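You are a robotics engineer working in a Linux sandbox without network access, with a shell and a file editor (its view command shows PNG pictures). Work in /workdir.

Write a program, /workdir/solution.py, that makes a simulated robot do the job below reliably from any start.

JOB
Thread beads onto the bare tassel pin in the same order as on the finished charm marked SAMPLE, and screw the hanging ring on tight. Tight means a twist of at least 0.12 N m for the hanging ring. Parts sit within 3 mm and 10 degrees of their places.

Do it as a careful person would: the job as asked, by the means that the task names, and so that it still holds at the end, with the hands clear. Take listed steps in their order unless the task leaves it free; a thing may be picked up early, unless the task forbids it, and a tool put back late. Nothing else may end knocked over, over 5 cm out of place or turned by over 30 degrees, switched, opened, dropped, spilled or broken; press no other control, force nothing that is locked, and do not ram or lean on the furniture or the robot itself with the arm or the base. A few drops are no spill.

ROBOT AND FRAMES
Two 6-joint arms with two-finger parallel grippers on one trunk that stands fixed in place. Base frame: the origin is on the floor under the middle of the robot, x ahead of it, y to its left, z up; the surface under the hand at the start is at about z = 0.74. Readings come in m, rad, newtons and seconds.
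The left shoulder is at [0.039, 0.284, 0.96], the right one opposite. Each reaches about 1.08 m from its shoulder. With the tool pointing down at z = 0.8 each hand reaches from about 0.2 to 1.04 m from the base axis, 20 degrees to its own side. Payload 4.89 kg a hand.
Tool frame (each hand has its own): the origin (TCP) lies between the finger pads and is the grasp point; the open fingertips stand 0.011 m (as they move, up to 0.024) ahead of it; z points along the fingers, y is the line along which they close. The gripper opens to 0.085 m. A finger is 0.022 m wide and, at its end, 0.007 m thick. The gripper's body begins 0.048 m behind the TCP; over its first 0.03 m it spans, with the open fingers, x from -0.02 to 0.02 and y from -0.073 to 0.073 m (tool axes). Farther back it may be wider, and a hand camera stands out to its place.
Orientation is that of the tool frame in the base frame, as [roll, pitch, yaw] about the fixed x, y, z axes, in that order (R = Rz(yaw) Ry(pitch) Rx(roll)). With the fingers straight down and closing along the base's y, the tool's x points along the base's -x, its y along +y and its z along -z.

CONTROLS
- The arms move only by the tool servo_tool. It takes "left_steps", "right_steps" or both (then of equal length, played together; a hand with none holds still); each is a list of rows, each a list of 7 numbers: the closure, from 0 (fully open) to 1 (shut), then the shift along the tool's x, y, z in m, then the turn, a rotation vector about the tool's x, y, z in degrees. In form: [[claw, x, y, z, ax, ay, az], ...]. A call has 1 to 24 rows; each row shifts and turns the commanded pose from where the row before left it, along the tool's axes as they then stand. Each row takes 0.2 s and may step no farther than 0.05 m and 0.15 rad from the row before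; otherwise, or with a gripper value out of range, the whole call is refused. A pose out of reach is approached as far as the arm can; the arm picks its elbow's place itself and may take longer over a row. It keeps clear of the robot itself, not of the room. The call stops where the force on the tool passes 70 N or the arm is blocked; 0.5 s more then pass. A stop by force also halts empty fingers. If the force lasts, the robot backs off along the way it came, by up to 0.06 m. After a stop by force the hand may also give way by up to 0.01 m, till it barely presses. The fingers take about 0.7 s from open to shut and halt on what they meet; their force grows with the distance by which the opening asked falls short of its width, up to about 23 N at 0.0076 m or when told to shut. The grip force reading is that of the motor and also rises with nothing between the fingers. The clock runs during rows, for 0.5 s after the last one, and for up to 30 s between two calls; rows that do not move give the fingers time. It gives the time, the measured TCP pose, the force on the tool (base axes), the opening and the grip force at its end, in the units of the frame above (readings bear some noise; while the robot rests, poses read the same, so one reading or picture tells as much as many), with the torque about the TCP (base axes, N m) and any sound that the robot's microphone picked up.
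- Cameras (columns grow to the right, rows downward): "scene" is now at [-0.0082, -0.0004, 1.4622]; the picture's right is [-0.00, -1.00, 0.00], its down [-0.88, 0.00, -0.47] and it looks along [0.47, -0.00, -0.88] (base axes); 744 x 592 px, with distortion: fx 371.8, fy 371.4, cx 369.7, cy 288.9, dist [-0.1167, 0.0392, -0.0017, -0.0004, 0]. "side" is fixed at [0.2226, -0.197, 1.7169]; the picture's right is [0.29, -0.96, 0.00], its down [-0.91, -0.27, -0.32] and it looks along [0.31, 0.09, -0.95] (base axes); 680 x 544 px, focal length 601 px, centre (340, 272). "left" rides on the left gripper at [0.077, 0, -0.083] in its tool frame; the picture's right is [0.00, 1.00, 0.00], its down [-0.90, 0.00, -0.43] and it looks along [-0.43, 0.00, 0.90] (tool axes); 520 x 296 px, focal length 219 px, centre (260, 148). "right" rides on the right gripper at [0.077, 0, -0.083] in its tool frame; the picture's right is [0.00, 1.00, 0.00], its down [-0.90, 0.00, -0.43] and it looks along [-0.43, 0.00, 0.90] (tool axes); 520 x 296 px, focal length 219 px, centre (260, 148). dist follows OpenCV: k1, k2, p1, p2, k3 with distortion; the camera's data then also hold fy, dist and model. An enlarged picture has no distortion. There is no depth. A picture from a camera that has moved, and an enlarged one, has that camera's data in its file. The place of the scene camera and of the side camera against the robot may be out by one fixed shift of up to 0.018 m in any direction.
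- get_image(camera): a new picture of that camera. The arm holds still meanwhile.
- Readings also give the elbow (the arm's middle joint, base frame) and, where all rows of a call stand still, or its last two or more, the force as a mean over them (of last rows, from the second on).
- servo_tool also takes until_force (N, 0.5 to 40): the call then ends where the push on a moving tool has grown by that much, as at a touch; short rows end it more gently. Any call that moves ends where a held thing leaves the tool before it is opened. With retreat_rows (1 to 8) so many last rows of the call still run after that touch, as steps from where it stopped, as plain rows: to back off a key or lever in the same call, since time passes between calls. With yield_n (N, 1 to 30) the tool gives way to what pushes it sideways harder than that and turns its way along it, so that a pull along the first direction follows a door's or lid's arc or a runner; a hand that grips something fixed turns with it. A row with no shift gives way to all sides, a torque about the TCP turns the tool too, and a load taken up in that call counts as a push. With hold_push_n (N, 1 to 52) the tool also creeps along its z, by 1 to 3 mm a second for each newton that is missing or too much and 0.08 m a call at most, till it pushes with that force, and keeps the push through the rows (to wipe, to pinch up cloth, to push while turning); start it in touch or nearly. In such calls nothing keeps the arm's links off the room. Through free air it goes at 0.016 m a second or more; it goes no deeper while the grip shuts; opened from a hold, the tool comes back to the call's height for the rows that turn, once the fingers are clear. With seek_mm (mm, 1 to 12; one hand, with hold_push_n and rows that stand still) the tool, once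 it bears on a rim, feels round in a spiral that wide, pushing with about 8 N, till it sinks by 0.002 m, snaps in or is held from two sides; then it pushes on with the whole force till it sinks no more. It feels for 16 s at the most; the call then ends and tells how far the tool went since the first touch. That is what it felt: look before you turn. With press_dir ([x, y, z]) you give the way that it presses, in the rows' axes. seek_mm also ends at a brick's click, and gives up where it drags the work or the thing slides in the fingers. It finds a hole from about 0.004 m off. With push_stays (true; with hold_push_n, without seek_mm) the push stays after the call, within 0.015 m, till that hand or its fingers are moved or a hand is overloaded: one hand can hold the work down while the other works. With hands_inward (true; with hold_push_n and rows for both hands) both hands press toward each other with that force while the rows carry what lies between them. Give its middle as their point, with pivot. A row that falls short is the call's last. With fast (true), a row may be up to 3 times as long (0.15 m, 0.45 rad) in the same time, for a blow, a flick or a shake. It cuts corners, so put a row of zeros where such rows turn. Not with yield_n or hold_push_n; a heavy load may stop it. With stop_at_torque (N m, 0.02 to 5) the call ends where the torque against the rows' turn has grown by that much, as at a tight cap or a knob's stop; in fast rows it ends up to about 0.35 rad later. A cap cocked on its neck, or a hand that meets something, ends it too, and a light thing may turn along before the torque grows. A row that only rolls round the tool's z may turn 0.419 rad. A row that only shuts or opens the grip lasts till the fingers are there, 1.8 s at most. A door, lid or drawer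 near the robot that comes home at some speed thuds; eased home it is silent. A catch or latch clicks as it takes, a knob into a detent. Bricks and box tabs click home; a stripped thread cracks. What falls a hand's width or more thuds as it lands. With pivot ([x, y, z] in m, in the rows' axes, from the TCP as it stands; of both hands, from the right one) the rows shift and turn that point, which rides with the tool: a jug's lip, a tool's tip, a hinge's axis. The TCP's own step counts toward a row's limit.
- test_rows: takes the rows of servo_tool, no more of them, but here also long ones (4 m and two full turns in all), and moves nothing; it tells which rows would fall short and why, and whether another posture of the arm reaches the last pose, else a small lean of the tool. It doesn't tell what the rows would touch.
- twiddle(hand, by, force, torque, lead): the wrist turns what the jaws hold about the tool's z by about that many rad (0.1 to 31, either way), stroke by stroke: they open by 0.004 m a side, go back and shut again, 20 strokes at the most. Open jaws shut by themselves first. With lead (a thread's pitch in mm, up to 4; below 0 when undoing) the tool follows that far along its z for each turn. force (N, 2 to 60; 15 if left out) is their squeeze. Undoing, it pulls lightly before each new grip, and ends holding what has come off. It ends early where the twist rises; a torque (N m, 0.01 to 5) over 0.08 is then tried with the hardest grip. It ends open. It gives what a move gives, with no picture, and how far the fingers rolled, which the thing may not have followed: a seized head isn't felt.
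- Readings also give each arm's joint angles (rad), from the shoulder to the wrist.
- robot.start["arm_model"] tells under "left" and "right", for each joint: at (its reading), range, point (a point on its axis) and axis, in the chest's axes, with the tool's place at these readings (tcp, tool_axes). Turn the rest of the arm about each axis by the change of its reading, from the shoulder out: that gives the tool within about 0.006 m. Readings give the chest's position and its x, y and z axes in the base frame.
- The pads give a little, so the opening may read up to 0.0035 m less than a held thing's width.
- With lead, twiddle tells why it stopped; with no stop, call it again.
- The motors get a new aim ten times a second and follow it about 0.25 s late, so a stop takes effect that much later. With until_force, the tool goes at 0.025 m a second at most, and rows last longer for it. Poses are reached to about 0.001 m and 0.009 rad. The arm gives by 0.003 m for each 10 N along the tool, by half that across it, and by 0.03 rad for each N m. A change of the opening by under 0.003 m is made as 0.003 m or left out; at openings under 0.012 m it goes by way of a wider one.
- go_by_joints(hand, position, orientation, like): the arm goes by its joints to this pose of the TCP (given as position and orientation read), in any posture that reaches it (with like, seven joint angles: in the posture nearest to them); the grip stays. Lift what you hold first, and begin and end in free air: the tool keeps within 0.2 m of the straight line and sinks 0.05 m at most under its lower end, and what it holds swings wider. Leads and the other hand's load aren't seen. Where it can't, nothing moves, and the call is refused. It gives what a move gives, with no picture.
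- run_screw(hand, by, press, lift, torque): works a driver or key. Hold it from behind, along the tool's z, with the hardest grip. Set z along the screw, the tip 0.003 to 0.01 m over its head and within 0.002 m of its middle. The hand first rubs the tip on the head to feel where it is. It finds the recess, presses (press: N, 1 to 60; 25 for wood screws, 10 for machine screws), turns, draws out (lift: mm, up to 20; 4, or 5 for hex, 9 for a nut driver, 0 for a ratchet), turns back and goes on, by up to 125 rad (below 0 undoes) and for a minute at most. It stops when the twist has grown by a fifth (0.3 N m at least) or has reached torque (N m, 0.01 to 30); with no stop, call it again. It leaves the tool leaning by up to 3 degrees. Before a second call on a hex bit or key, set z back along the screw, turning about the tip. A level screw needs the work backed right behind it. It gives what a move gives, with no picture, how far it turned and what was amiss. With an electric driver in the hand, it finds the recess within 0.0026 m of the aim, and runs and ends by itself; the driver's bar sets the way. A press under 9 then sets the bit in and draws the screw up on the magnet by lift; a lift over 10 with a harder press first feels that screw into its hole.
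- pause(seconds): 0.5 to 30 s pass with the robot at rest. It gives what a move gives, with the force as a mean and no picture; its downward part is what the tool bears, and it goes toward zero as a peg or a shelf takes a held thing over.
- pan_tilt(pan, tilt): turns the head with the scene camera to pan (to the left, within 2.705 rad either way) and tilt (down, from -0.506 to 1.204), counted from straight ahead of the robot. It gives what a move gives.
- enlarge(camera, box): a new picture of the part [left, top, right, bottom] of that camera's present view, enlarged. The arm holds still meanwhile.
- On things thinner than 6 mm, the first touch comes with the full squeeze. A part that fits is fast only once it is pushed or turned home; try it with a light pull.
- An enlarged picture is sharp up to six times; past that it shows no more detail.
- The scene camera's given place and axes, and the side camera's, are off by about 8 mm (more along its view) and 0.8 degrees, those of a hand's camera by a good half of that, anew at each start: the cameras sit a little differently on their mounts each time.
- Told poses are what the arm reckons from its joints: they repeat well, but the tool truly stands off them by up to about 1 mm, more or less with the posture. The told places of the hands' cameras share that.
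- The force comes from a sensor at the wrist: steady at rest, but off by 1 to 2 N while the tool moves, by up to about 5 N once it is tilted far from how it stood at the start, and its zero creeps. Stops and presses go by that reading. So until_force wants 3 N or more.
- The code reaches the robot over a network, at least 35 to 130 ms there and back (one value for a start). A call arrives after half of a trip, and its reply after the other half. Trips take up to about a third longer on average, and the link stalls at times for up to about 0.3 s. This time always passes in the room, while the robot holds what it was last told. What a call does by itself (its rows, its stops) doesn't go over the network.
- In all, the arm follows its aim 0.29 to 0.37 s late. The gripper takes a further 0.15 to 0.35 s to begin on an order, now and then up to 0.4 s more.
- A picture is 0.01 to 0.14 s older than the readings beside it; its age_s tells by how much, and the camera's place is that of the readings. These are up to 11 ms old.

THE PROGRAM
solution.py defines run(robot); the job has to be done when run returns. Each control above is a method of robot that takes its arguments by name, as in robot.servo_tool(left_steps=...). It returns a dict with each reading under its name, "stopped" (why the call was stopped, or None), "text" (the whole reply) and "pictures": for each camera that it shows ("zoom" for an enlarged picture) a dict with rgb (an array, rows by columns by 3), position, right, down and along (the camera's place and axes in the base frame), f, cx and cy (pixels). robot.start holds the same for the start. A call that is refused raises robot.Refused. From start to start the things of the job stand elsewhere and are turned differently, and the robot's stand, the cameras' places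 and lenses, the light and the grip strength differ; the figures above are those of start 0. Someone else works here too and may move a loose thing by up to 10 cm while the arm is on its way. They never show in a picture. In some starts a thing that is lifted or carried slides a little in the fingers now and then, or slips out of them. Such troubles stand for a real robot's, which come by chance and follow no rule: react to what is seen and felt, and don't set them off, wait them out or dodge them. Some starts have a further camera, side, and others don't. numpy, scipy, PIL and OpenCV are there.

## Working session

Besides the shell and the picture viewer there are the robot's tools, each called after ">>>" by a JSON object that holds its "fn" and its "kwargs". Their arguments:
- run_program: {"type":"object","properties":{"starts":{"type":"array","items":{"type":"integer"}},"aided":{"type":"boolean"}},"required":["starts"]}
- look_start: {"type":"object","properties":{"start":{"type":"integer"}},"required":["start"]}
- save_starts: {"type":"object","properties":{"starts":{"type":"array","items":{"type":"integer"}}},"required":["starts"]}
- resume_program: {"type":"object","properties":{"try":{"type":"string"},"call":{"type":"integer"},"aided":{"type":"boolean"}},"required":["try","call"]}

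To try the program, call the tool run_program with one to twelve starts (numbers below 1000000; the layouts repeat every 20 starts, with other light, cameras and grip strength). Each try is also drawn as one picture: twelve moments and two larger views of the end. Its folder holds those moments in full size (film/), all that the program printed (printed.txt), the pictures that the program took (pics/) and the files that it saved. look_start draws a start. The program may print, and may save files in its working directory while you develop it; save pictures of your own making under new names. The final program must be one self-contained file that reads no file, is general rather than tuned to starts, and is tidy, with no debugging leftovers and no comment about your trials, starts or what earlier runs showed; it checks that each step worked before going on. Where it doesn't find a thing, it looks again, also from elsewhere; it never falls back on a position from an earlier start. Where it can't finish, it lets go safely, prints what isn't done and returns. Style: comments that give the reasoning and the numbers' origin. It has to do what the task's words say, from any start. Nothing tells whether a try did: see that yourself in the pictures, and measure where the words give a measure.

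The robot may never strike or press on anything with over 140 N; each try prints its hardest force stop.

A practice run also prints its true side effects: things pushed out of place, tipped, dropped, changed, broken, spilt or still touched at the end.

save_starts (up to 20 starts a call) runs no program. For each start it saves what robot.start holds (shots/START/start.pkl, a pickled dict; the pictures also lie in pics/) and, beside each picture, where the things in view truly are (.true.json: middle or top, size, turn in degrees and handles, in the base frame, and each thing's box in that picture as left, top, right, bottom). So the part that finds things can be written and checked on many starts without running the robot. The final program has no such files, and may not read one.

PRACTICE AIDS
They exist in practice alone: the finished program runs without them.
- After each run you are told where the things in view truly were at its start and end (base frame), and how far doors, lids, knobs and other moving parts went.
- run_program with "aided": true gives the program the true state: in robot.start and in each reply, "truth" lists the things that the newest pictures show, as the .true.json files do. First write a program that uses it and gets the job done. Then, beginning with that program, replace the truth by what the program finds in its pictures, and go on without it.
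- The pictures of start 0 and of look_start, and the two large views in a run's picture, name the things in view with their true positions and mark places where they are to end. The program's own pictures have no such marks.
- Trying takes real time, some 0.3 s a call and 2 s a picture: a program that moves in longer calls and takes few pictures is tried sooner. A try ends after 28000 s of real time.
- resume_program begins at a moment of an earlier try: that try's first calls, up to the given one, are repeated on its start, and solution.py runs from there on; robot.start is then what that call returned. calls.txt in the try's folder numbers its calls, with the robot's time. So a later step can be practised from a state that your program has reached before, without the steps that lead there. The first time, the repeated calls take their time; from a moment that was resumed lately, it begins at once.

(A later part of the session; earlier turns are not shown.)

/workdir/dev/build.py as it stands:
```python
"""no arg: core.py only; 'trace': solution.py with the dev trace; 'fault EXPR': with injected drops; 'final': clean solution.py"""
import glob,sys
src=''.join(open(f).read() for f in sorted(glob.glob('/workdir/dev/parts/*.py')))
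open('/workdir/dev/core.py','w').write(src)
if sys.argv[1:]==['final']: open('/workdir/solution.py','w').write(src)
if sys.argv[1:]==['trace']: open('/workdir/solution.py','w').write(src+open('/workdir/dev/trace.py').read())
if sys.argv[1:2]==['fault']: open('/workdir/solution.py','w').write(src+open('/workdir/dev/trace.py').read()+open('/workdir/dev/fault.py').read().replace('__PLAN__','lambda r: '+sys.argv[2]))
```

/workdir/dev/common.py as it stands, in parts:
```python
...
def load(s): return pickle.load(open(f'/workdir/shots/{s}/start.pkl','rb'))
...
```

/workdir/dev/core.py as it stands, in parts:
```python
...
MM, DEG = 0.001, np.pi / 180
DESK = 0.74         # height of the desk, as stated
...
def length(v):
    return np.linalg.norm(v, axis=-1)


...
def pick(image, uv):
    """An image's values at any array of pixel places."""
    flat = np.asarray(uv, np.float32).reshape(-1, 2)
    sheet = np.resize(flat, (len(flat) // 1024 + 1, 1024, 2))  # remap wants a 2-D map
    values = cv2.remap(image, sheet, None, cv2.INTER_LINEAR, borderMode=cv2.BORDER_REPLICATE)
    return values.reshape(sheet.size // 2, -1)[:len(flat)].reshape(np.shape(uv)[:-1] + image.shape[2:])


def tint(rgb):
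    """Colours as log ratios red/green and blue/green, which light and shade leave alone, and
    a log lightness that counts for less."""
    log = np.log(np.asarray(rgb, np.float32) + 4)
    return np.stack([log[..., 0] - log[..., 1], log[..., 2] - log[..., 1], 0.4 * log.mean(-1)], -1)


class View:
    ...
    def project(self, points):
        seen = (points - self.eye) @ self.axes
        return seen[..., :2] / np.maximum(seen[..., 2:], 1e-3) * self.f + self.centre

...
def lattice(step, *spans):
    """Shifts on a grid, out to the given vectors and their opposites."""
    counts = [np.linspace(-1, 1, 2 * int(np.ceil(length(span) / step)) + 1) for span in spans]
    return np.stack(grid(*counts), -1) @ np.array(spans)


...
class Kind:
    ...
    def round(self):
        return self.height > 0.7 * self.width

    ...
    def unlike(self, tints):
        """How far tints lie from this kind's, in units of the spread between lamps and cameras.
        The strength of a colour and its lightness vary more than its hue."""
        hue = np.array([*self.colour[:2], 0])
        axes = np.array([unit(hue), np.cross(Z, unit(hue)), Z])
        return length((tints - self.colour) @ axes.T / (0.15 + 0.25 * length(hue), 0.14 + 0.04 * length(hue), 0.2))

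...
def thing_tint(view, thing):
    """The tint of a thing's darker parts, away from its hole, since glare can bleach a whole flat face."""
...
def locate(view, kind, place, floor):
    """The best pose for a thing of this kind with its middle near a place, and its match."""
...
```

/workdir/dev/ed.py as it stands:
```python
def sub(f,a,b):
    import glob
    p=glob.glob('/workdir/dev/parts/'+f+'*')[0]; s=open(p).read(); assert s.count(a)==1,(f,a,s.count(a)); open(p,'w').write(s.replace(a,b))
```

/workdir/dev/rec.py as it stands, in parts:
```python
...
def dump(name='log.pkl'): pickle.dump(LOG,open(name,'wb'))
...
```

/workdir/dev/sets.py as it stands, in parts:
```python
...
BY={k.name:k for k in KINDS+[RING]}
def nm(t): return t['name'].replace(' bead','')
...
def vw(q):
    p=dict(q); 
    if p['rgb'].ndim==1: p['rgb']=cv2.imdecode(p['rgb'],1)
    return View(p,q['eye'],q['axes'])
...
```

View /workdir/dev/v.png

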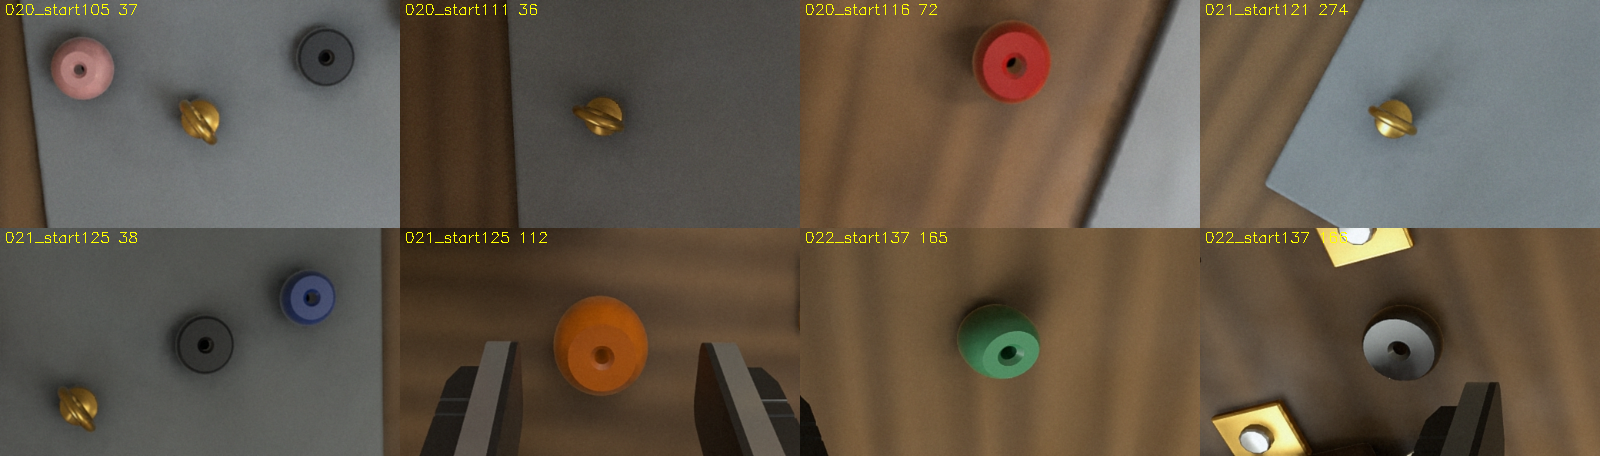

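```bash
cd /workdir/dev && cat > /tmp/m2.py <<'E'
import sys; sys.path.insert(0,'/workdir/dev')
from sets import *
close,_=pickle.load(open('/tmp/sets.pkl','rb'))
want=[('021_start125',112),('022_start137',165),('022_start137',166)]
for q,T in close:
    if (q['run'],q['n']) in want:
        v=vw(q); kind=BY[nm(T)]; place=q['point']; floor=DESK+(.006 if T['foot_top_z'][0]>.743 else 0)
        patch = tint(pick(v.rgb, v.project(place + lattice(2 * MM, 0.01 * X, 0.01 * Y)))); patch[:,2]=kind.colour[2]
        th,sc=locate(v,kind,place,floor); tt=thing_tint(v,th)
        print(q['run'],q['n'],kind.name,'gate',np.percentile(kind.unlike(patch),10).round(2),'score',round(sc,2),'tint',tt.round(2),'miss',kind.unlike(tt).round(2),'err',((th.t-T['centre'])*1e3).round(1),'tilt',np.degrees(np.arccos(abs(th.R[2,2]))).round(), 'dist',length(v.eye-place).round(3), T['centre'])
E
python /tmp/m2.py; grep -n -B3 -A3 "^\[16[56] " ../runs/022_start137/trace.txt | cut -c1-200
```

```text
021_start125 112 long amber gate 0.14 score 0.81 tint [ 0.7  -1.83 -0.12] miss 1.94 err [0.3 0.4 0.1] tilt 0.0 dist 0.165 [0.661, -0.02, 0.755]
022_start137 165 green jade gate 0.17 score 0.82 tint [-0.33 -0.6  -0.34] miss 2.08 err [-0.1 -0.8  0. ] tilt 0.0 dist 0.194 [0.5, 0.026, 0.747]
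022_start137 166 black disc gate 0.43 score 0.79 tint [ 0.23 -0.38 -0.4 ] miss 1.86 err [-0.1 -0.5  0.3] tilt 0.0 dist 0.176 [0.64, -0.017, 0.744]
96-[160 t=171] TROUBLE in pick_up Trouble('the fingers got no proper hold of the black disc')
97-[160 t=171] fingers 35.0 34.9 z 810.2 F [-0.1  0.1  1.5] Tz 0.0
98-[164 t=177] identify None [588.3, -7.3, 744.4] None
99:[165 t=177] identify green jade [500.0, 24.0, 750.0] tilt 0/0 err [-0.1, -0.8, 0.0]
100:[166 t=177] identify black disc [638.0, -20.0, 750.0] tilt 0/0 err [-0.1, -0.5, 0.3]
101-[167 t=177] identify None [588.3, -7.3, 744.4] None
102-[167 t=177] TROUBLE in reach_for Trouble('the black disc was not seen where it had been')
103-[167 t=177] fingers 35.0 34.9 z 810.4 F [ 0.  -0.7  1.3] Tz -0.01
```

```bash
cd /workdir/dev && cat > t_acc.py <<'E'
import sys; sys.path.insert(0,'/workdir/dev')
from sets import *
from multiprocessing import Pool
close,_=pickle.load(open('/tmp/sets.pkl','rb'))
def one(i):
    q,T=close[i]
    if q['point'][2]>.78: return None
    v=vw(q); place=q['point']
    near=[t for t in q['truth'] if nm(t) in BY and length((np.array(t['centre'])-place)[:2])<.03 and t['centre'][2]<.8]
    floor=DESK+(.006 if (T and T['foot_top_z'][0]>.743) else 0)
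    if T and nm(T)=='hanging ring' and abs(place[2]-.75)>1e-4: place=place+.7*(np.array(T['centre'])-place)
    patch = tint(pick(v.rgb, v.project(place + lattice(2 * MM, 0.01 * X, 0.01 * Y)))); out=[]
    for kind in BY.values():
        patch[:,2]=kind.colour[2]
        if np.percentile(kind.unlike(patch),10)<1.5:
            th,sc=locate(v,kind,place,floor); out.append((kind.name,sc,kind.unlike(thing_tint(v,th))))
    return q['run'],q['n'],T and nm(T),[nm(t) for t in near],out
with Pool(2) as p: R=[r for r in p.map(one,range(len(close)),8) if r]
pickle.dump(R,open('/tmp/acc.pkl','wb'))
E
python t_acc.py; cat > /tmp/a2.py <<'E'
import pickle,numpy as np
R=pickle.load(open('/tmp/acc.pkl','rb'))
for w in (.1,.12,.15,.2):
    tr=[];fa=[];mg=[]
    for run,n,T,near,out in R:
        if T:
            a=[s-w*m for k,s,m in out if k==T]; b=[s-w*m for k,s,m in out if k!=T]
            tr+=a
            if a and b: mg.append(a[0]-max(b))
        fa+=[s-w*m for k,s,m in out if not T and not near and m<3]
    print(w,'true',np.sort(tr)[:8].round(2),'false',np.sort(fa)[-6:].round(2),len(fa),'margin',np.sort(mg)[:6].round(2))
E
python /tmp/a2.py
```

```text
0.1 true [0.5  0.51 0.53 0.54 0.54 0.54 0.54 0.55] false [0.29 0.29 0.3  0.31 0.31 0.32] 606 margin [0.   0.01 0.03 0.05 0.07 0.07]
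0.12 true [0.49 0.5  0.51 0.52 0.52 0.52 0.52 0.53] false [0.26 0.28 0.28 0.29 0.3  0.3 ] 606 margin [0.01 0.03 0.03 0.06 0.07 0.08]
0.15 true [0.47 0.48 0.49 0.49 0.49 0.5  0.5  0.5 ] false [0.24 0.25 0.26 0.26 0.27 0.28] 606 margin [0.01 0.04 0.05 0.07 0.07 0.1 ]
0.2 true [0.4  0.42 0.42 0.43 0.44 0.44 0.44 0.45] false [0.21 0.21 0.23 0.23 0.25 0.25] 606 margin [0.01 0.06 0.06 0.09 0.09 0.1 ]
```

```bash
cd /workdir/dev && python - <<'E'
from ed import sub
sub('45','''    True fits are worth 0.5 to 0.95; fits to the wood's grain stay under 0.35."""''','''    A fit to the wood's grain finds edges along a third of its outline at most."""''')
sub('45','best, most = None, 0.42','best, most = None, 0.38')
sub('45','''            if miss < 2.5 and score - 0.2 * miss > most:
                best, most = thing, score - 0.2 * miss''','''            if miss < 2.7 and score - 0.17 * miss > most:
                best, most = thing, score - 0.17 * miss''')
E
python build.py && (python t_plan.py 0 1 2 3 4 5 6 7 8 9 > /tmp/p1.txt & python t_plan.py 10 11 12 13 14 15 16 17 18 19 > /tmp/p2.txt; wait; cat /tmp/p1.txt /tmp/p2.txt)
```

```text
 0 | gol l0 | red l10 | lon r0 | bla r0 | ros r0 | whi r0 | gre l0 | gol r20 | han r0  12s
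 1 | gol r0 | red r0 | lon r10 | bla r0 | ros r10U | whi r20 | gre l0 | gol r0 | han r10  11s
 2 | gol r0 | red r0 | lon r0 | bla r0 | ros r0 | whi r20 | gre l0 | gol l0 | han r0  10s
 3 | gol l0 | red l0 | lon l0 | bla l20U | ros l0 | whi l0 | gre l0 | gol l30 | han l0  7s
 4 | gol r0 | red r10 | lon l0 | bla l30 | ros r0 | whi r10 | gre r0 | gol r20 | han l0  9s
 5 | gol l0 | red r0 | lon r20 | bla r0 | ros r0 | whi r0 | gre l0 | gol r20 | han r0  11s
 6 | gol l0 | red r10 | lon r10 | bla r0 | ros r0 | whi r10 | gre r0 | gol l0 | han r0  11s
 7 | gol l0 | red r30 | lon r0 | bla l0 | ros r0 | whi r0 | gre l0 | gol l0 | han r0  11s
 8 | gol r10 | red r0 | lon l20 DETOUR | bla r0 | ros r0 | whi r0 | gre l0 | gol r10 | han l0  21s
 9 | gol l0 | red r0 | lon r10 | bla r10U | ros r0 | whi l0 | gre r0 | gol l10 | han r0  11s
10 | gol r0 | red r20 | lon r0 | bla l0 | ros r0 | whi r0 | gre r50 | gol r10 | han r10  10s
11 | gol l0 | red r0 | lon r10 | bla r0 | ros r10 | whi r10 | gre l0 | gol r0 | han r0  11s
12 | gol l0 | red l10 | lon l20 | bla l20U | ros l10 | whi l0 | gre l10 | gol l0 | han l0  8s
13 | gol l0 | red l0 | lon r10 | bla r0 | ros r10 | whi r0 | gre r0 | gol r20 | han r0  11s
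14 | gol r0 | red r20 | lon r0 | bla r0 | ros r0 | whi r0 | gre l0 | gol r0 | han r0  11s
15 | gol r0 | red r10 | lon r0 | bla l0 | ros r10 | whi r0 | gre r10 | gol r0 | han r0  11s
16 | gol r0 | red r0 | lon r0 | bla r0 | ros r0 | whi r10 | gre l0 | gol r0 | han l0  12s
17 | gol r0 | red r0 | lon r10 | bla r0 | ros r0 | whi r0 | gre l0 | gol l0 | han r20  11s
18 | gol l0 | red r0 | lon r30 | bla l0 | ros r10 | whi r20 | gre l0 | gol r0 | han r10  11s
19 | gol r0 | red r0 | lon l0 | bla l0 | ros r20 | whi r0 | gre r10 | gol r10 | han l10  10s
```

```bash
cd /workdir/dev && (python t_drop.py 0 150 > /tmp/d1.txt & python t_drop.py 150 150 > /tmp/d2.txt; wait; cat /tmp/d1.txt /tmp/d2.txt); python build.py fault "[(str(r.choice(['red','black','rose','white','green','long'])), 'lined'), ('hanging', 'carry', round(r.uniform(.3,.9),2)), (str(r.choice(['red','black','rose','white','green','long'])), 'stuck'), (str(r.choice(['red','black','rose','white','green','long'])), 'hover'), ('hanging', str(r.choice(['hover','lined'])))]"
```

```text
13 layout 17 gold spacer up NONE open True [47.  6.] stand 14 board 105 tabs 34 wall 208 things 31
28 layout 13 gold spacer up NONE open True [ 37. 109.] stand 16 board 205 tabs 10 wall 211 things 199
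29 layout 18 gold spacer lying NONE open True [-29.  62.] stand 17 board 161 tabs 18 wall 263 things 53
42 layout 1 green jade up NONE open True [  5. 113.] stand 15 board 212 tabs 42 wall 217 things 182
89 layout 17 white disc up NONE open True [50. 11.] stand 17 board 110 tabs 37 wall 205 things 25
93 layout 19 hanging ring lying NONE open True [54. 81.] stand 39 board 192 tabs 18 wall 191 things 319
112 layout 3 red barrel lying NONE open True [-46.  11.] stand 13 board 152 tabs 34 wall 280 things 45
133 layout 10 hanging ring lying NONE open True [-39. -61.] stand 20 board 42 tabs 19 wall 289 things 138
Counter({'ok': 132, 'detour': 10, 'NONE': 8})
159 layout 17 gold spacer lying NONE open True [-49.  15.] stand 16 board 114 tabs 37 wall 282 things 116
191 layout 2 hanging ring up NONE open True [ 42. -42.] stand 9 board 478 tabs 31 wall 216 things 158
216 layout 19 hanging ring up NONE open True [70. 91.] stand 34 board 199 tabs 17 wall 179 things 328
245 layout 19 black disc up NONE open True [107. 155.] stand 15 board 267 tabs 35 wall 153 things 147
274 layout 10 hanging ring up NONE open True [177.  73.] stand 99 board 211 tabs 109 wall 84 things 373
296 layout 1 white disc up NONE open True [ 46. -33.] stand 14 board 66 tabs 34 wall 212 things 157
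Counter({'ok': 135, 'detour': 9, 'NONE': 6})
```

>>> {"fn": "run_program", "kwargs": {"starts": [137,139,141,142], "aided": true}}

```text
start 137: the program ran to its end; ended at 745 s after 635 calls; force stops 0; side effects: none; picture: runs/025_start137/film.png
truly, at the start (base frame, m): gold spacer bead middle [0.545, 0.002, 0.744], turned 8.0 degrees; red barrel bead middle [0.462, -0.435, 0.749], turned -115.0 degrees; long amber bead middle [0.563, -0.468, 0.755], turned 71.0 degrees; black disc bead middle [0.588, -0.007, 0.744], turned -154.0 degrees; rose quartz bead middle [0.795, -0.216, 0.75], turned -41.0 degrees; white disc bead middle [0.528, -0.152, 0.744], turned 35.0 degrees; green jade bead middle [0.5, 0.026, 0.747], turned -87.0 degrees; gold spacer bead middle [0.497, -0.102, 0.744], turned -59.0 degrees; hanging ring middle [0.714, -0.079, 0.757], turned 155.0 degrees; finished charm middle [0.698, 0.06, 0.885], turned -90.0 degrees; blue barrel bead middle [0.534, -0.302, 0.755], turned 90.0 degrees; tassel pin middle [0.638, -0.11, 0.871], turned -90.0 degrees; paper clip box middle [0.578, 0.29, 0.76], turned -86.0 degrees; staple box middle [0.483, 0.29, 0.759], turned -95.0 degrees; purple amethyst bead middle [0.596, -0.366, 0.756], turned 90.0 degrees; rubber band tin middle [0.673, 0.29, 0.761], turned -93.0 degrees
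truly, at the end (base frame, m): gold spacer bead middle [0.638, -0.111, 0.856], turned 24.0 degrees; red barrel bead middle [0.638, -0.11, 0.87], turned -76.0 degrees; long amber bead middle [0.638, -0.11, 0.894], turned 167.0 degrees; black disc bead middle [0.638, -0.11, 0.913], turned -168.0 degrees; rose quartz bead middle [0.638, -0.11, 0.927], turned -22.0 degrees; white disc bead middle [0.638, -0.11, 0.942], turned 18.0 degrees; green jade bead middle [0.638, -0.109, 0.953], turned -106.0 degrees; gold spacer bead middle [0.638, -0.109, 0.965], turned -69.0 degrees; hanging ring middle [0.527, -0.087, 0.746], turned -97.0 degrees
faults [('red', 'lined'), ('hanging', 'carry', 0.42), ('red', 'stuck'), ('black', 'hover'), ('hanging', 'hover')]
The sample, from the bottom: gold spacer, red barrel, long amber, black disc, rose quartz, white disc, green jade, gold spacer
Trying again: no grip reaches the red barrel where it lay.
Trying again: no grip reaches the red barrel where it lay.
Trying again: injected drop at lined.
Trying again: injected drop at hover.
Trying again: injected drop at carry.
Trying again: injected drop at hover.
Trying again: the hanging ring could not be put over the tip as it was held.
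Trying again: the fingers got no proper hold of the hanging ring.
Trying again: the fingers got no proper hold of the hanging ring.
Trying again: the fingers got no proper hold of the hanging ring.
Trying again: the hanging ring was not seen where it had been.
Trying again: the hanging ring was not seen where it had been.
Trying again: the hanging ring was not seen where it had been.
Trying again: the hanging ring was not seen where it had been.
Stopped: ten tries at one step have failed.
Not done: putting the ring on; screwing the ring tight.
calls 635 pics 255 real 942 sim 746

start 139: the program ran to its end; ended at 284 s after 250 calls; force stops 0; side effects: none; picture: runs/025_start139/film.png
truly, at the start (base frame, m): gold spacer bead middle [0.678, -0.405, 0.744], turned -98.0 degrees; red barrel bead middle [0.836, -0.198, 0.749], turned -175.0 degrees; long amber bead middle [0.559, 0.085, 0.755], turned 148.0 degrees; black disc bead middle [0.668, 0.038, 0.744], turned 101.0 degrees; rose quartz bead middle [0.631, -0.109, 0.75], turned 123.0 degrees; white disc bead middle [0.554, -0.3, 0.75], turned 18.0 degrees; green jade bead middle [0.796, -0.063, 0.747], turned -4.0 degrees; gold spacer bead middle [0.578, -0.053, 0.744], turned -68.0 degrees; hanging ring middle [0.625, 0.02, 0.757], turned -36.0 degrees; finished charm middle [0.748, 0.11, 0.885], turned -90.0 degrees; blue barrel bead middle [0.575, -0.254, 0.755], turned 88.0 degrees; staple box middle [0.533, 0.34, 0.759], turned -95.0 degrees; purple amethyst bead middle [0.635, -0.319, 0.756], turned 88.0 degrees; paper clip box middle [0.628, 0.34, 0.76], turned -86.0 degrees; bead board middle [0.639, -0.259, 0.743], turned -92.0 degrees; tassel pin middle [0.688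, -0.06, 0.871], turned -90.0 degrees
truly, at the end (base frame, m): gold spacer bead middle [0.678, -0.405, 0.744], turned -98.0 degrees; red barrel bead middle [0.688, -0.059, 0.87], turned -143.0 degrees; long amber bead middle [0.688, -0.06, 0.894], turned 124.0 degrees; black disc bead middle [0.687, -0.06, 0.913], turned 80.0 degrees; rose quartz bead middle [0.687, -0.06, 0.928], turned 118.0 degrees; white disc bead middle [0.688, -0.06, 0.942], turned 41.0 degrees; green jade bead middle [0.796, -0.063, 0.747], turned -4.0 degrees; gold spacer bead middle [0.688, -0.06, 0.856], turned -82.0 degrees; hanging ring middle [0.625, 0.02, 0.757], turned -36.0 degrees; tassel pin middle [0.688, -0.06, 0.871], turned -90.0 degrees; blue barrel bead middle [0.575, -0.254, 0.755], turned 88.0 degrees; bead board middle [0.639, -0.258, 0.743], turned -92.0 degrees; finished charm middle [0.748, 0.11, 0.885], turned -90.0 degrees; purple amethyst bead middle [0.635, -0.319, 0.756], turned 88.0 degrees
faults [('red', 'lined'), ('hanging', 'carry', 0.49), ('long', 'stuck'), ('white', 'hover'), ('hanging', 'hover')]
The sample, from the bottom: gold spacer, red barrel, long amber, black disc, rose quartz, white disc, green jade, gold spacer
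Trying again: injected drop at lined.
Trying again: no grip reaches the long amber where it lay.
Trying again: no grip reaches the long amber where it lay.
Trying again: injected drop at hover.
Trying again: the left arm has no clear way back.
Trying again: the left arm has no clear way back.
Trying again: the left arm has no clear way back.
Trying again: the left arm has no clear way back.
Trying again: the left arm has no clear way back.
Trying again: the left arm has no clear way back.
Trying again: the left arm has no clear way back.
Trying again: the left arm has no clear way back.
Trying again: the left arm has no clear way back.
Trying again: the left arm has no clear way back.
Trying again: the left arm has no clear way back.
Stopped: ten tries at one step have failed.
Stopped: the left arm has no clear way back.
Not done: threading the green jade bead; threading the gold spacer bead; putting the ring on; screwing the ring tight.
calls 250 pics 107 real 398 sim 284

start 141: the program ran to its end; ended at 571 s after 403 calls; force stops 0; side effects: none; picture: runs/025_start141/film.png
truly, at the start (base frame, m): gold spacer bead middle [0.488, -0.288, 0.744], turned -83.0 degrees; red barrel bead middle [0.503, -0.236, 0.749], turned 68.0 degrees; long amber bead middle [0.592, -0.397, 0.755], turned 22.0 degrees; black disc bead middle [0.601, -0.098, 0.744], turned -92.0 degrees; rose quartz bead middle [0.748, 0.002, 0.75], turned 92.0 degrees; white disc bead middle [0.759, -0.061, 0.744], turned -18.0 degrees; green jade bead middle [0.648, 0.049, 0.747], turned -152.0 degrees; gold spacer bead middle [0.56, -0.084, 0.744], turned 160.0 degrees; hanging ring middle [0.688, -0.396, 0.757], turned -29.0 degrees; finished charm middle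 [0.748, 0.11, 0.885], turned -90.0 degrees; tassel pin middle [0.688, -0.06, 0.871], turned -90.0 degrees; purple amethyst bead middle [0.646, -0.315, 0.756], turned 90.0 degrees; blue barrel bead middle [0.584, -0.252, 0.755], turned 90.0 degrees; staple box middle [0.533, 0.34, 0.759], turned -95.0 degrees; bead board middle [0.648, -0.255, 0.743], turned -90.0 degrees; paper clip box middle [0.628, 0.34, 0.76], turned -86.0 degrees
truly, at the end (base frame, m): gold spacer bead middle [0.688, -0.06, 0.856], turned -97.0 degrees; red barrel bead middle [0.688, -0.06, 0.87], turned 83.0 degrees; long amber bead middle [0.688, -0.06, 0.894], turned 57.0 degrees; black disc bead middle [0.688, -0.059, 0.913], turned -78.0 degrees; rose quartz bead middle [0.688, -0.059, 0.928], turned 121.0 degrees; white disc bead middle [0.688, -0.059, 0.942], turned -30.0 degrees; green jade bead middle [0.688, -0.06, 0.954], turned 174.0 degrees; gold spacer bead middle [0.688, -0.059, 0.965], turned 148.0 degrees; hanging ring middle [0.688, -0.06, 0.987], turned -37.0 degrees
faults [('red', 'lined'), ('hanging', 'carry', 0.52), ('black', 'stuck'), ('white', 'hover'), ('hanging', 'hover')]
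The sample, from the bottom: gold spacer, red barrel, long amber, black disc, rose quartz, white disc, green jade, gold spacer
Trying again: injected drop at lined.
Trying again: no grip reaches the black disc where it lay.
Trying again: no grip reaches the black disc where it lay.
Trying again: injected drop at hover.
Trying again: the green jade was not seen where it had been.
Trying again: injected drop at carry.
Trying again: injected drop at hover.
The ring took 4.1 turns, and a twist of 0.22 N m.
Done.
calls 403 pics 129 real 916 sim 571

start 142: the program ran to its end; ended at 700 s after 509 calls; force stops 0; side effects: none; picture: runs/025_start142/film.png
truly, at the start (base frame, m): gold spacer bead middle [0.625, 0.035, 0.744], turned -53.0 degrees; red barrel bead middle [0.436, -0.2, 0.749], turned -178.0 degrees; long amber bead middle [0.766, -0.349, 0.755], turned -77.0 degrees; black disc bead middle [0.485, -0.369, 0.744], turned -38.0 degrees; rose quartz bead middle [0.592, -0.144, 0.756], turned 175.0 degrees; white disc bead middle [0.707, -0.426, 0.744], turned 124.0 degrees; green jade bead middle [0.453, 0.104, 0.747], turned -121.0 degrees; gold spacer bead middle [0.547, -0.02, 0.744], turned -1.0 degrees; hanging ring middle [0.472, -0.087, 0.757], turned 2.0 degrees; finished charm middle [0.698, 0.11, 0.885], turned -90.0 degrees; purple amethyst bead middle [0.625, -0.292, 0.756], turned 87.0 degrees; blue barrel bead middle [0.566, -0.226, 0.755], turned 87.0 degrees; bead board middle [0.63, -0.232, 0.743], turned -93.0 degrees; tassel pin middle [0.638, -0.06, 0.871], turned -90.0 degrees; paper clip box middle [0.578, 0.34, 0.76], turned -86.0 degrees; staple box middle [0.483, 0.34, 0.759], turned -95.0 degrees
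truly, at the end (base frame, m): gold spacer bead middle [0.638, -0.059, 0.856], turned -58.0 degrees; red barrel bead middle [0.638, -0.06, 0.87], turned -159.0 degrees; long amber bead middle [0.638, -0.06, 0.894], turned -41.0 degrees; black disc bead middle [0.638, -0.06, 0.913], turned -41.0 degrees; rose quartz bead middle [0.511, -0.038, 0.751], turned 173.0 degrees; white disc bead middle [0.707, -0.426, 0.744], turned 124.0 degrees; green jade bead middle [0.453, 0.104, 0.747], turned -121.0 degrees; gold spacer bead middle [0.52, -0.095, 0.744], turned 113.0 degrees; hanging ring middle [0.472, -0.087, 0.757], turned 2.0 degrees
faults [('black', 'lined'), ('hanging', 'carry', 0.44), ('black', 'stuck'), ('red', 'hover'), ('hanging', 'hover')]
The sample, from the bottom: gold spacer, red barrel, long amber, black disc, rose quartz, white disc, green jade, gold spacer
Trying again: the right arm was stopped: stopped in row 9 (right hand): the held thing left the tool; the commanded pose is now the measured one.
Trying again: injected drop at hover.
Trying again: no grip reaches the black disc where it lay.
Trying again: no grip reaches the black disc where it lay.
Trying again: injected drop at lined.
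Trying again: the left arm was stopped: stopped in row 9 (left hand): the held thing left the tool; the commanded pose is now the measured one.
Trying again: the rose quartz could not be put over the tip as it was held.
Trying again: the rose quartz could not be put over the tip as it was held.
Trying again: the fingers got no proper hold of the rose quartz.
Trying again: the rose quartz could not be put over the tip as it was held.
Trying again: the fingers got no proper hold of the rose quartz.
Trying again: the rose quartz could not be put over the tip as it was held.
Trying again: the rose quartz could not be put over the tip as it was held.
Trying again: the right arm was stopped: stopped in row 15 (right hand): the held thing left the tool; the commanded pose is now the measured one.
Trying again: the rose quartz could not be put over the tip as it was held.
Trying again: the rose quartz could not be put over the tip as it was held.
Stopped: ten tries at one step have failed.
Not done: threading the rose quartz bead; threading the white disc bead; threading the green jade bead; threading the gold spacer bead; putting the ring on; screwing the ring tight.
calls 509 pics 181 real 948 sim 700
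```

```bash
cd /workdir/runs && tail -60 025_start139/trace.txt | cut -c1-190 | uniq | head -45
```

```text
[212 t=245] identify green jade [796.0, -64.0, 750.0] tilt 0/0 err [0.5, 0.6, 0.0]
[213 t=245] identify None [724.0, -42.0, 750.0] None
[214 t=245] identify None [724.0, -78.0, 750.0] None
[218 t=249] identify gold spacer [678.0, -404.0, 750.0] tilt 0/0 err [0.2, -0.5, 0.5]
[219 t=249] identify white disc [552.0, -300.0, 750.0] tilt 0/0 err [0.6, 0.4, 0.5]
[220 t=249] identify None [526.0, -568.0, 750.0] None
[221 t=249] identify None [500.0, -568.0, 750.0] None
[222 t=249] identify None [598.0, -570.0, 750.0] None
[223 t=249] identify None [634.0, -570.0, 750.0] None
[223 t=249] fingers 35.0 35.5 z 1070.0 F [ 0.4 -0.3  0.4] Tz 0.0
[227 t=254] identify white disc [554.6, -299.6, 750.5] tilt 0/0 err [-0.1, 0.4, 0.6]
[227 t=254] == grip white disc left lean 0 way 1.0 open 12.0 [0.0, 0.0, 20.8] [-0.8, 1.2, 0.7, 0.0, 0.0, 2.1]
[227 t=254] fingers 35.0 35.5 z 817.0 F [ 0.1 -0.5  0.9] Tz 0.01
[232 t=263] fingers 0 22.4 z 770.2 F [ 0.5 -2.6  3.9] Tz -0.01
[233 t=263] held white disc [0.2, -0.0, 19.6] moved [0.2, 0.6, -0.0] turned [-0.5  1.7  0.2] 0.87
[233 t=263]    inspect True tilt 2/1 err [0.2, -0.2, 0.6]
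[237 t=268] tip [687.3, -60.3, 977.0] moved [-0.2, -0.2] 0.79 0
[237 t=268] FAULT drop white disc hover [688.5, -60.1, 1028.0]
[239 t=271] TROUBLE in put_on Trouble('injected drop at hover')
[239 t=271] fingers 0 0.0 z 1028.1 F [-0.3 -0.3  0.8] Tz 0.0
[240 t=273] fingers 35.0 34.9 z 1028.1 F [-0.3 -0.1  1. ] Tz 0.01
[240 t=273] entered -27.0 F [-0.3 -0.1  1. ]
[244 t=278] settle stand_outline [688.4, -59.9, 740.0] 0.6
[245 t=278] stack ['gold ', 'red b', 'long ', 'black', 'rose ', 'white']
[248 t=281] settle stand_outline [689.0, -59.9, 740.0] 0.51
[249 t=281] stack ['gold ', 'red b', 'long ', 'black', 'rose ', 'white']
[250 t=284] fingers 31.0 30.1 z 1369.0 F [ 0.3 -0.1  0. ] Tz 0.01
[250 t=284] NO ROUTE left [529.5, -131.1, 1074.9] [328.3, 286.0, 1369.1]
[250 t=284] TROUBLE in reach_for Trouble('the left arm has no clear way back')
[250 t=284] fingers 31.0 30.1 z 1369.0 F [ 0.3 -0.1  0. ] Tz 0.01
[250 t=284] NO ROUTE left [529.5, -131.1, 1074.9] [328.3, 286.0, 1369.1]
[250 t=284] TROUBLE in reach_for Trouble('the left arm has no clear way back')
[250 t=284] fingers 31.0 30.1 z 1369.0 F [ 0.3 -0.1  0. ] Tz 0.01
[250 t=284] NO ROUTE left [529.5, -131.1, 1074.9] [328.3, 286.0, 1369.1]
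[250 t=284] TROUBLE in reach_for Trouble('the left arm has no clear way back')
[250 t=284] fingers 31.0 30.1 z 1369.0 F [ 0.3 -0.1  0. ] Tz 0.01
[250 t=284] NO ROUTE left [529.5, -131.1, 1074.9] [328.3, 286.0, 1369.1]
[250 t=284] TROUBLE in reach_for Trouble('the left arm has no clear way back')
[250 t=284] fingers 31.0 30.1 z 1369.0 F [ 0.3 -0.1  0. ] Tz 0.01
[250 t=284] NO ROUTE left [529.5, -131.1, 1074.9] [328.3, 286.0, 1369.1]
[250 t=284] TROUBLE in reach_for Trouble('the left arm has no clear way back')
[250 t=284] fingers 31.0 30.1 z 1369.0 F [ 0.3 -0.1  0. ] Tz 0.01
[250 t=284] NO ROUTE left [529.5, -131.1, 1074.9] [328.3, 286.0, 1369.1]
[250 t=284] TROUBLE in reach_for Trouble('the left arm has no clear way back')
[250 t=284] fingers 31.0 30.1 z 1369.0 F [ 0.3 -0.1  0. ] Tz 0.01
```

```bash
cd /workdir/runs && awk '/FAULT drop hanging/{f=1} f' 025_start137/trace.txt | grep -v "identify None" | cut -c1-190 | head -120
```

```text
[304 t=341] FAULT drop hanging ring carry [723.9, -91.8, 1039.6]
[305 t=342] SOUND heard: thud
[306 t=344] TROUBLE in sight_pin Trouble('injected drop at carry')
[306 t=344] fingers 0 0.0 z 1040.0 F [-0.9  0.2  0.4] Tz -0.02
[307 t=345] fingers 27.0 26.6 z 1039.9 F [-0.9  0.   0.3] Tz -0.03
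[310 t=348] settle stand_outline [637.6, -110.5, 740.0] 0.54
[311 t=348] stack ['gold ', 'red b', 'long ', 'black', 'rose ', 'white', 'green', 'gold ']
[315 t=354] identify hanging ring [724.0, -92.0, 750.0] tilt 0/0 err [0.1, 1.2, 0.2]
[317 t=354] fingers 27.0 26.6 z 1068.6 F [ 0.7 -0.6  0.9] Tz 0.02
[323 t=358] identify hanging ring [724.1, -89.8, 754.8] tilt 0/0 err [-0.8, 0.5, 0.1]
[323 t=358] == grip hanging ring right lean 20 way 0.94 open 12.0 [-6.0, 0.0, 21.1] [0.2, 0.9, 1.3, -0.1, 0.3, 1.2]
[323 t=358] fingers 27.0 26.6 z 809.6 F [ 0.6 -0.4  1.3] Tz 0.02
[328 t=368] fingers 0 14.8 z 766.4 F [ 0.3 -0.4  0.8] Tz 0.02
[329 t=368] held hanging ring [-6.1, -0.1, 19.6] moved [-0.3, 0.2, -0.1] turned [ 0.9 -0.4  2.2] 0.68
[329 t=368]    inspect True tilt 2/0 err [-0.3, 0.5, 0.1]
[333 t=372] tip [637.1, -109.1, 977.0] moved [-1.0, 1.2] 0.63 0
[333 t=372] FAULT drop hanging ring hover [659.4, -70.6, 1031.8]
[334 t=374] SOUND heard: thud, thud
[335 t=375] TROUBLE in put_on Trouble('injected drop at hover')
[335 t=375] fingers 0 0.0 z 1031.9 F [ 1.3 -0.3  0.1] Tz 0.03
[336 t=377] fingers 27.0 26.6 z 1031.9 F [ 1.4 -0.2  0.2] Tz 0.04
[339 t=380] settle stand_outline [637.1, -110.6, 740.0] 0.56
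[340 t=380] stack ['gold ', 'red b', 'long ', 'black', 'rose ', 'white', 'green', 'gold ']
[344 t=385] identify hanging ring [730.0, -30.0, 750.0] tilt 75/104 err [0.9, 0.5, -0.1]
[345 t=385] identify hanging ring [733.0, -21.6, 746.5] tilt 77/104 err [-0.1, 1.3, 0.2]
[346 t=389] fingers 22.0 22.0 z 1067.8 F [-0.1  0.1  0.8] Tz -0.02
[350 t=392] identify hanging ring [732.1, -20.8, 746.7] tilt 76/104 err [0.0, 0.5, -0.0]
[350 t=392] == grip hanging ring right lean 7 way 0.99 open 7.0 [2.0, 0.2, 18.7] [0.4, 0.9, 1.1, -0.1, -0.1, 2.2]
[350 t=392] fingers 22.0 22.0 z 812.2 F [ 0.6 -0.1  0.6] Tz 0.0
[354 t=400] fingers 0 14.8 z 767.5 F [0.7 0.3 0.8] Tz 0.01
[355 t=400] held hanging ring [2.3, -0.4, 18.7] moved [0.6, -0.4, -0.1] turned [ 0.5  0.1 -1.8] 0.62
[355 t=400]    inspect True tilt 76/104 err [0.5, 1.4, -0.0]
[356 t=402] PIN NOT SIGHTED
[356 t=402] PIN NOT SIGHTED
[356 t=402] PIN NOT SIGHTED
[356 t=402] PIN NOT SIGHTED
[356 t=402] TROUBLE in put_on Trouble('the hanging ring could not be put over the tip as it was held')
[357 t=403] fingers 0 14.8 z 812.0 F [ 0.7 -0.6  0. ] Tz -0.02
[363 t=419] STOP stopped in row 14 (right hand): the force on the tool changed by as much as was asked; the commanded pose now 
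[364 t=420] fingers 22.0 22.0 z 767.3 F [ 0.5 -0.7  1.8] Tz 0.02
[365 t=422] set down [518.5, -108.6, 811.8]
[368 t=425] settle stand_outline [636.4, -110.2, 740.0] 0.54
[369 t=425] stack ['gold ', 'red b', 'long ', 'black', 'rose ', 'white', 'green', 'gold ']
[370 t=427] fingers 33.0 32.8 z 1094.6 F [1.5 0.4 2. ] Tz -0.08
[374 t=429] identify hanging ring [510.2, -108.4, 746.3] tilt 74/104 err [-1.9, 0.2, -0.4]
[374 t=429] == grip hanging ring right lean 20 way 0.94 open 7.0 [-9.6, -1.5, 23.6] [0.4, 0.5, 2.2, 0.3, -0.1, 0.3]
[375 t=432] fingers 28.0 28.1 z 806.7 F [1.5 0.8 1.8] Tz -0.08
[379 t=439] STOP stopped in row 3 (right hand): the force on the tool changed by as much as was asked; the commanded pose now l
[380 t=440] fingers 0 11.2 z 770.4 F [ 0.8 -6.1 12.3] Tz -0.04
[381 t=442] fingers 28.0 28.1 z 769.9 F [ 0.6 -0.4  1.4] Tz 0.01
[382 t=444] TROUBLE in pick_up Trouble('the fingers got no proper hold of the hanging ring')
[385 t=447] settle stand_outline [637.0, -109.8, 740.0] 0.54
[386 t=447] stack ['gold ', 'red b', 'long ', 'black', 'rose ', 'white', 'green', 'gold ']
[387 t=449] fingers 33.0 32.4 z 1368.6 F [-0.1 -0.4 -0.2] Tz 0.01
[394 t=458] identify hanging ring [509.3, -107.8, 746.2] tilt 77/98 err [-1.0, -0.1, 0.2]
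[394 t=458] == grip hanging ring left lean 20 way 0.94 open 12.0 [9.6, -0.0, 23.5] [-0.8, 0.7, 1.7, 0.3, 0.2, 2.4]
[394 t=458] fingers 33.0 32.4 z 810.3 F [-0.1 -0.7 -0.5] Tz 0.01
[399 t=467] fingers 0 14.8 z 766.4 F [-0.8 -0.3  1.1] Tz -0.03
[400 t=469] fingers 33.0 32.8 z 765.5 F [-0.8 -0.1  0.1] Tz -0.02
[401 t=470] TROUBLE in pick_up Trouble('the fingers got no proper hold of the hanging ring')
[404 t=473] settle stand_outline [637.9, -108.7, 740.0] 0.56
[405 t=473] stack ['gold ', 'red b', 'long ', 'black', 'rose ', 'white', 'green', 'gold ']
[405 t=473] NUDGE hanging ring [519.9, -104.0, 748.7]
[406 t=493] fingers 0 0.0 z 1018.1 F [-0.7 -1.7 -1.1] Tz 0.11
[406 t=493] NO ROUTE left [417.7, -126.2, 1018.1] [495.9, -130.8, 816.2]
[406 t=493] fingers 0 0.0 z 1018.1 F [-0.7 -1.7 -1.1] Tz 0.11
[411 t=507] STOP stopped in row 2 (left hand): the force on the tool changed by as much as was asked; the commanded pose now li
[416 t=512] identify blue barrel [532.0, -304.0, 750.0] tilt 0/0 err [-1.4, 1.5, -0.0]
[417 t=512] identify hanging ring [526.0, -80.0, 750.0] tilt 77/104 err [-0.9, 0.6, 0.2]
[418 t=514] fingers 33.0 32.8 z 1368.5 F [ 0.7 -0.7  0.9] Tz 0.02
[424 t=524] identify hanging ring [523.4, -77.4, 746.7] tilt 76/104 err [-2.8, -0.0, -0.2]
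[424 t=524] == grip hanging ring right lean 30 way 0.87 open 12.0 [-9.0, -0.0, 27.2] [0.5, 0.6, 2.2, 0.5, -0.3, 0.5]
[424 t=524] fingers 33.0 32.8 z 801.0 F [ 1.9 -0.1  2.1] Tz -0.01
[429 t=534] fingers 0 4.0 z 769.0 F [-1.8  1.2  8.3] Tz -0.02
[430 t=536] fingers 33.0 32.8 z 769.1 F [1.  0.1 1.5] Tz -0.02
[431 t=537] TROUBLE in pick_up Trouble('the fingers got no proper hold of the hanging ring')
[434 t=540] settle stand_outline [637.7, -110.5, 740.0] 0.53
[435 t=540] stack ['gold ', 'red b', 'long ', 'black', 'rose ', 'white', 'green', 'gold ']
[435 t=540] fingers 33.0 32.8 z 1064.4 F [1.8 0.4 1.9] Tz -0.11
[439 t=545] identify gold spacer [521.5, -78.1, 746.4] tilt 0/0 err [-117.2, 24.9, -111.5]
[440 t=545] identify gold spacer [520.8, -86.1, 744.5] tilt 20/0 err [-117.6, 25.1, -108.9]
[441 t=545] identify gold spacer [521.5, -78.1, 746.4] tilt 0/0 err [-117.8, 24.6, -111.5]
[442 t=545] identify gold spacer [520.2, -86.4, 744.5] tilt 0/0 err [-117.6, 24.8, -111.5]
[442 t=545] TROUBLE in reach_for Trouble('the hanging ring was not seen where it had been')
[445 t=551] settle stand_outline [639.4, -109.0, 740.0] 0.56
[446 t=551] stack ['gold ', 'red b', 'long ', 'black', 'rose ', 'white', 'green', 'gold ']
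[450 t=554] identify gold spacer [520.4, -86.2, 744.5] tilt 0/0 err [-117.5, 25.3, -111.5]
[454 t=557] identify purple amethyst [594.0, -368.0, 750.0] tilt 0/0 err [-0.4, 1.9, 0.0]
[526 t=631] identify hanging ring [534.0, -88.0, 750.0] tilt 78/98 err [0.5, -1.2, 0.3]
[527 t=631] fingers 33.0 32.8 z 1055.1 F [1.5 0.1 0.6] Tz -0.06
[531 t=636] TROUBLE in reach_for Trouble('the hanging ring was not seen where it had been')
[534 t=640] settle stand_outline [637.8, -110.6, 740.0] 0.54
[535 t=640] stack ['gold ', 'red b', 'long ', 'black', 'rose ', 'white', 'green', 'gold ']
[539 t=645] identify blue barrel [534.0, -304.0, 750.0] tilt 0/0 err [0.9, 0.2, 0.0]
[540 t=645] identify hanging ring [534.0, -88.0, 750.0] tilt 81/98 err [1.6, -0.1, 1.0]
[540 t=645] fingers 33.0 32.8 z 1068.5 F [ 1.5 -0.5  0.8] Tz -0.01
[544 t=648] identify gold spacer [530.9, -87.1, 747.3] tilt 0/0 err [-116.3, 25.3, -111.5]
[545 t=648] identify gold spacer [521.7, -85.7, 744.5] tilt 0/0 err [-116.2, 25.1, -111.5]
[545 t=648] TROUBLE in reach_for Trouble('the hanging ring was not seen where it had been')
[548 t=653] settle stand_outline [639.9, -109.0, 740.0] 0.56
[549 t=653] stack ['gold ', 'red b', 'long ', 'black', 'rose ', 'white', 'green', 'gold ']
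[553 t=656] identify gold spacer [521.8, -85.9, 744.5] tilt 0/0 err [-115.4, 26.0, -111.5]
[560 t=663] identify purple amethyst [598.0, -364.0, 750.0] tilt 0/0 err [0.1, -0.8, 0.0]
[570 t=674] identify gold spacer [522.6, -85.0, 744.5] tilt 0/0 err [-116.0, 25.1, -111.5]
[626 t=728] identify hanging ring [534.0, -88.0, 750.0] tilt 78/98 err [0.3, -0.5, 0.4]
[627 t=731] fingers 33.0 32.8 z 1370.7 F [-0.2 -0.2  0.3] Tz -0.01
[633 t=739] TROUBLE in reach_for Trouble('the hanging ring was not seen where it had been')
```

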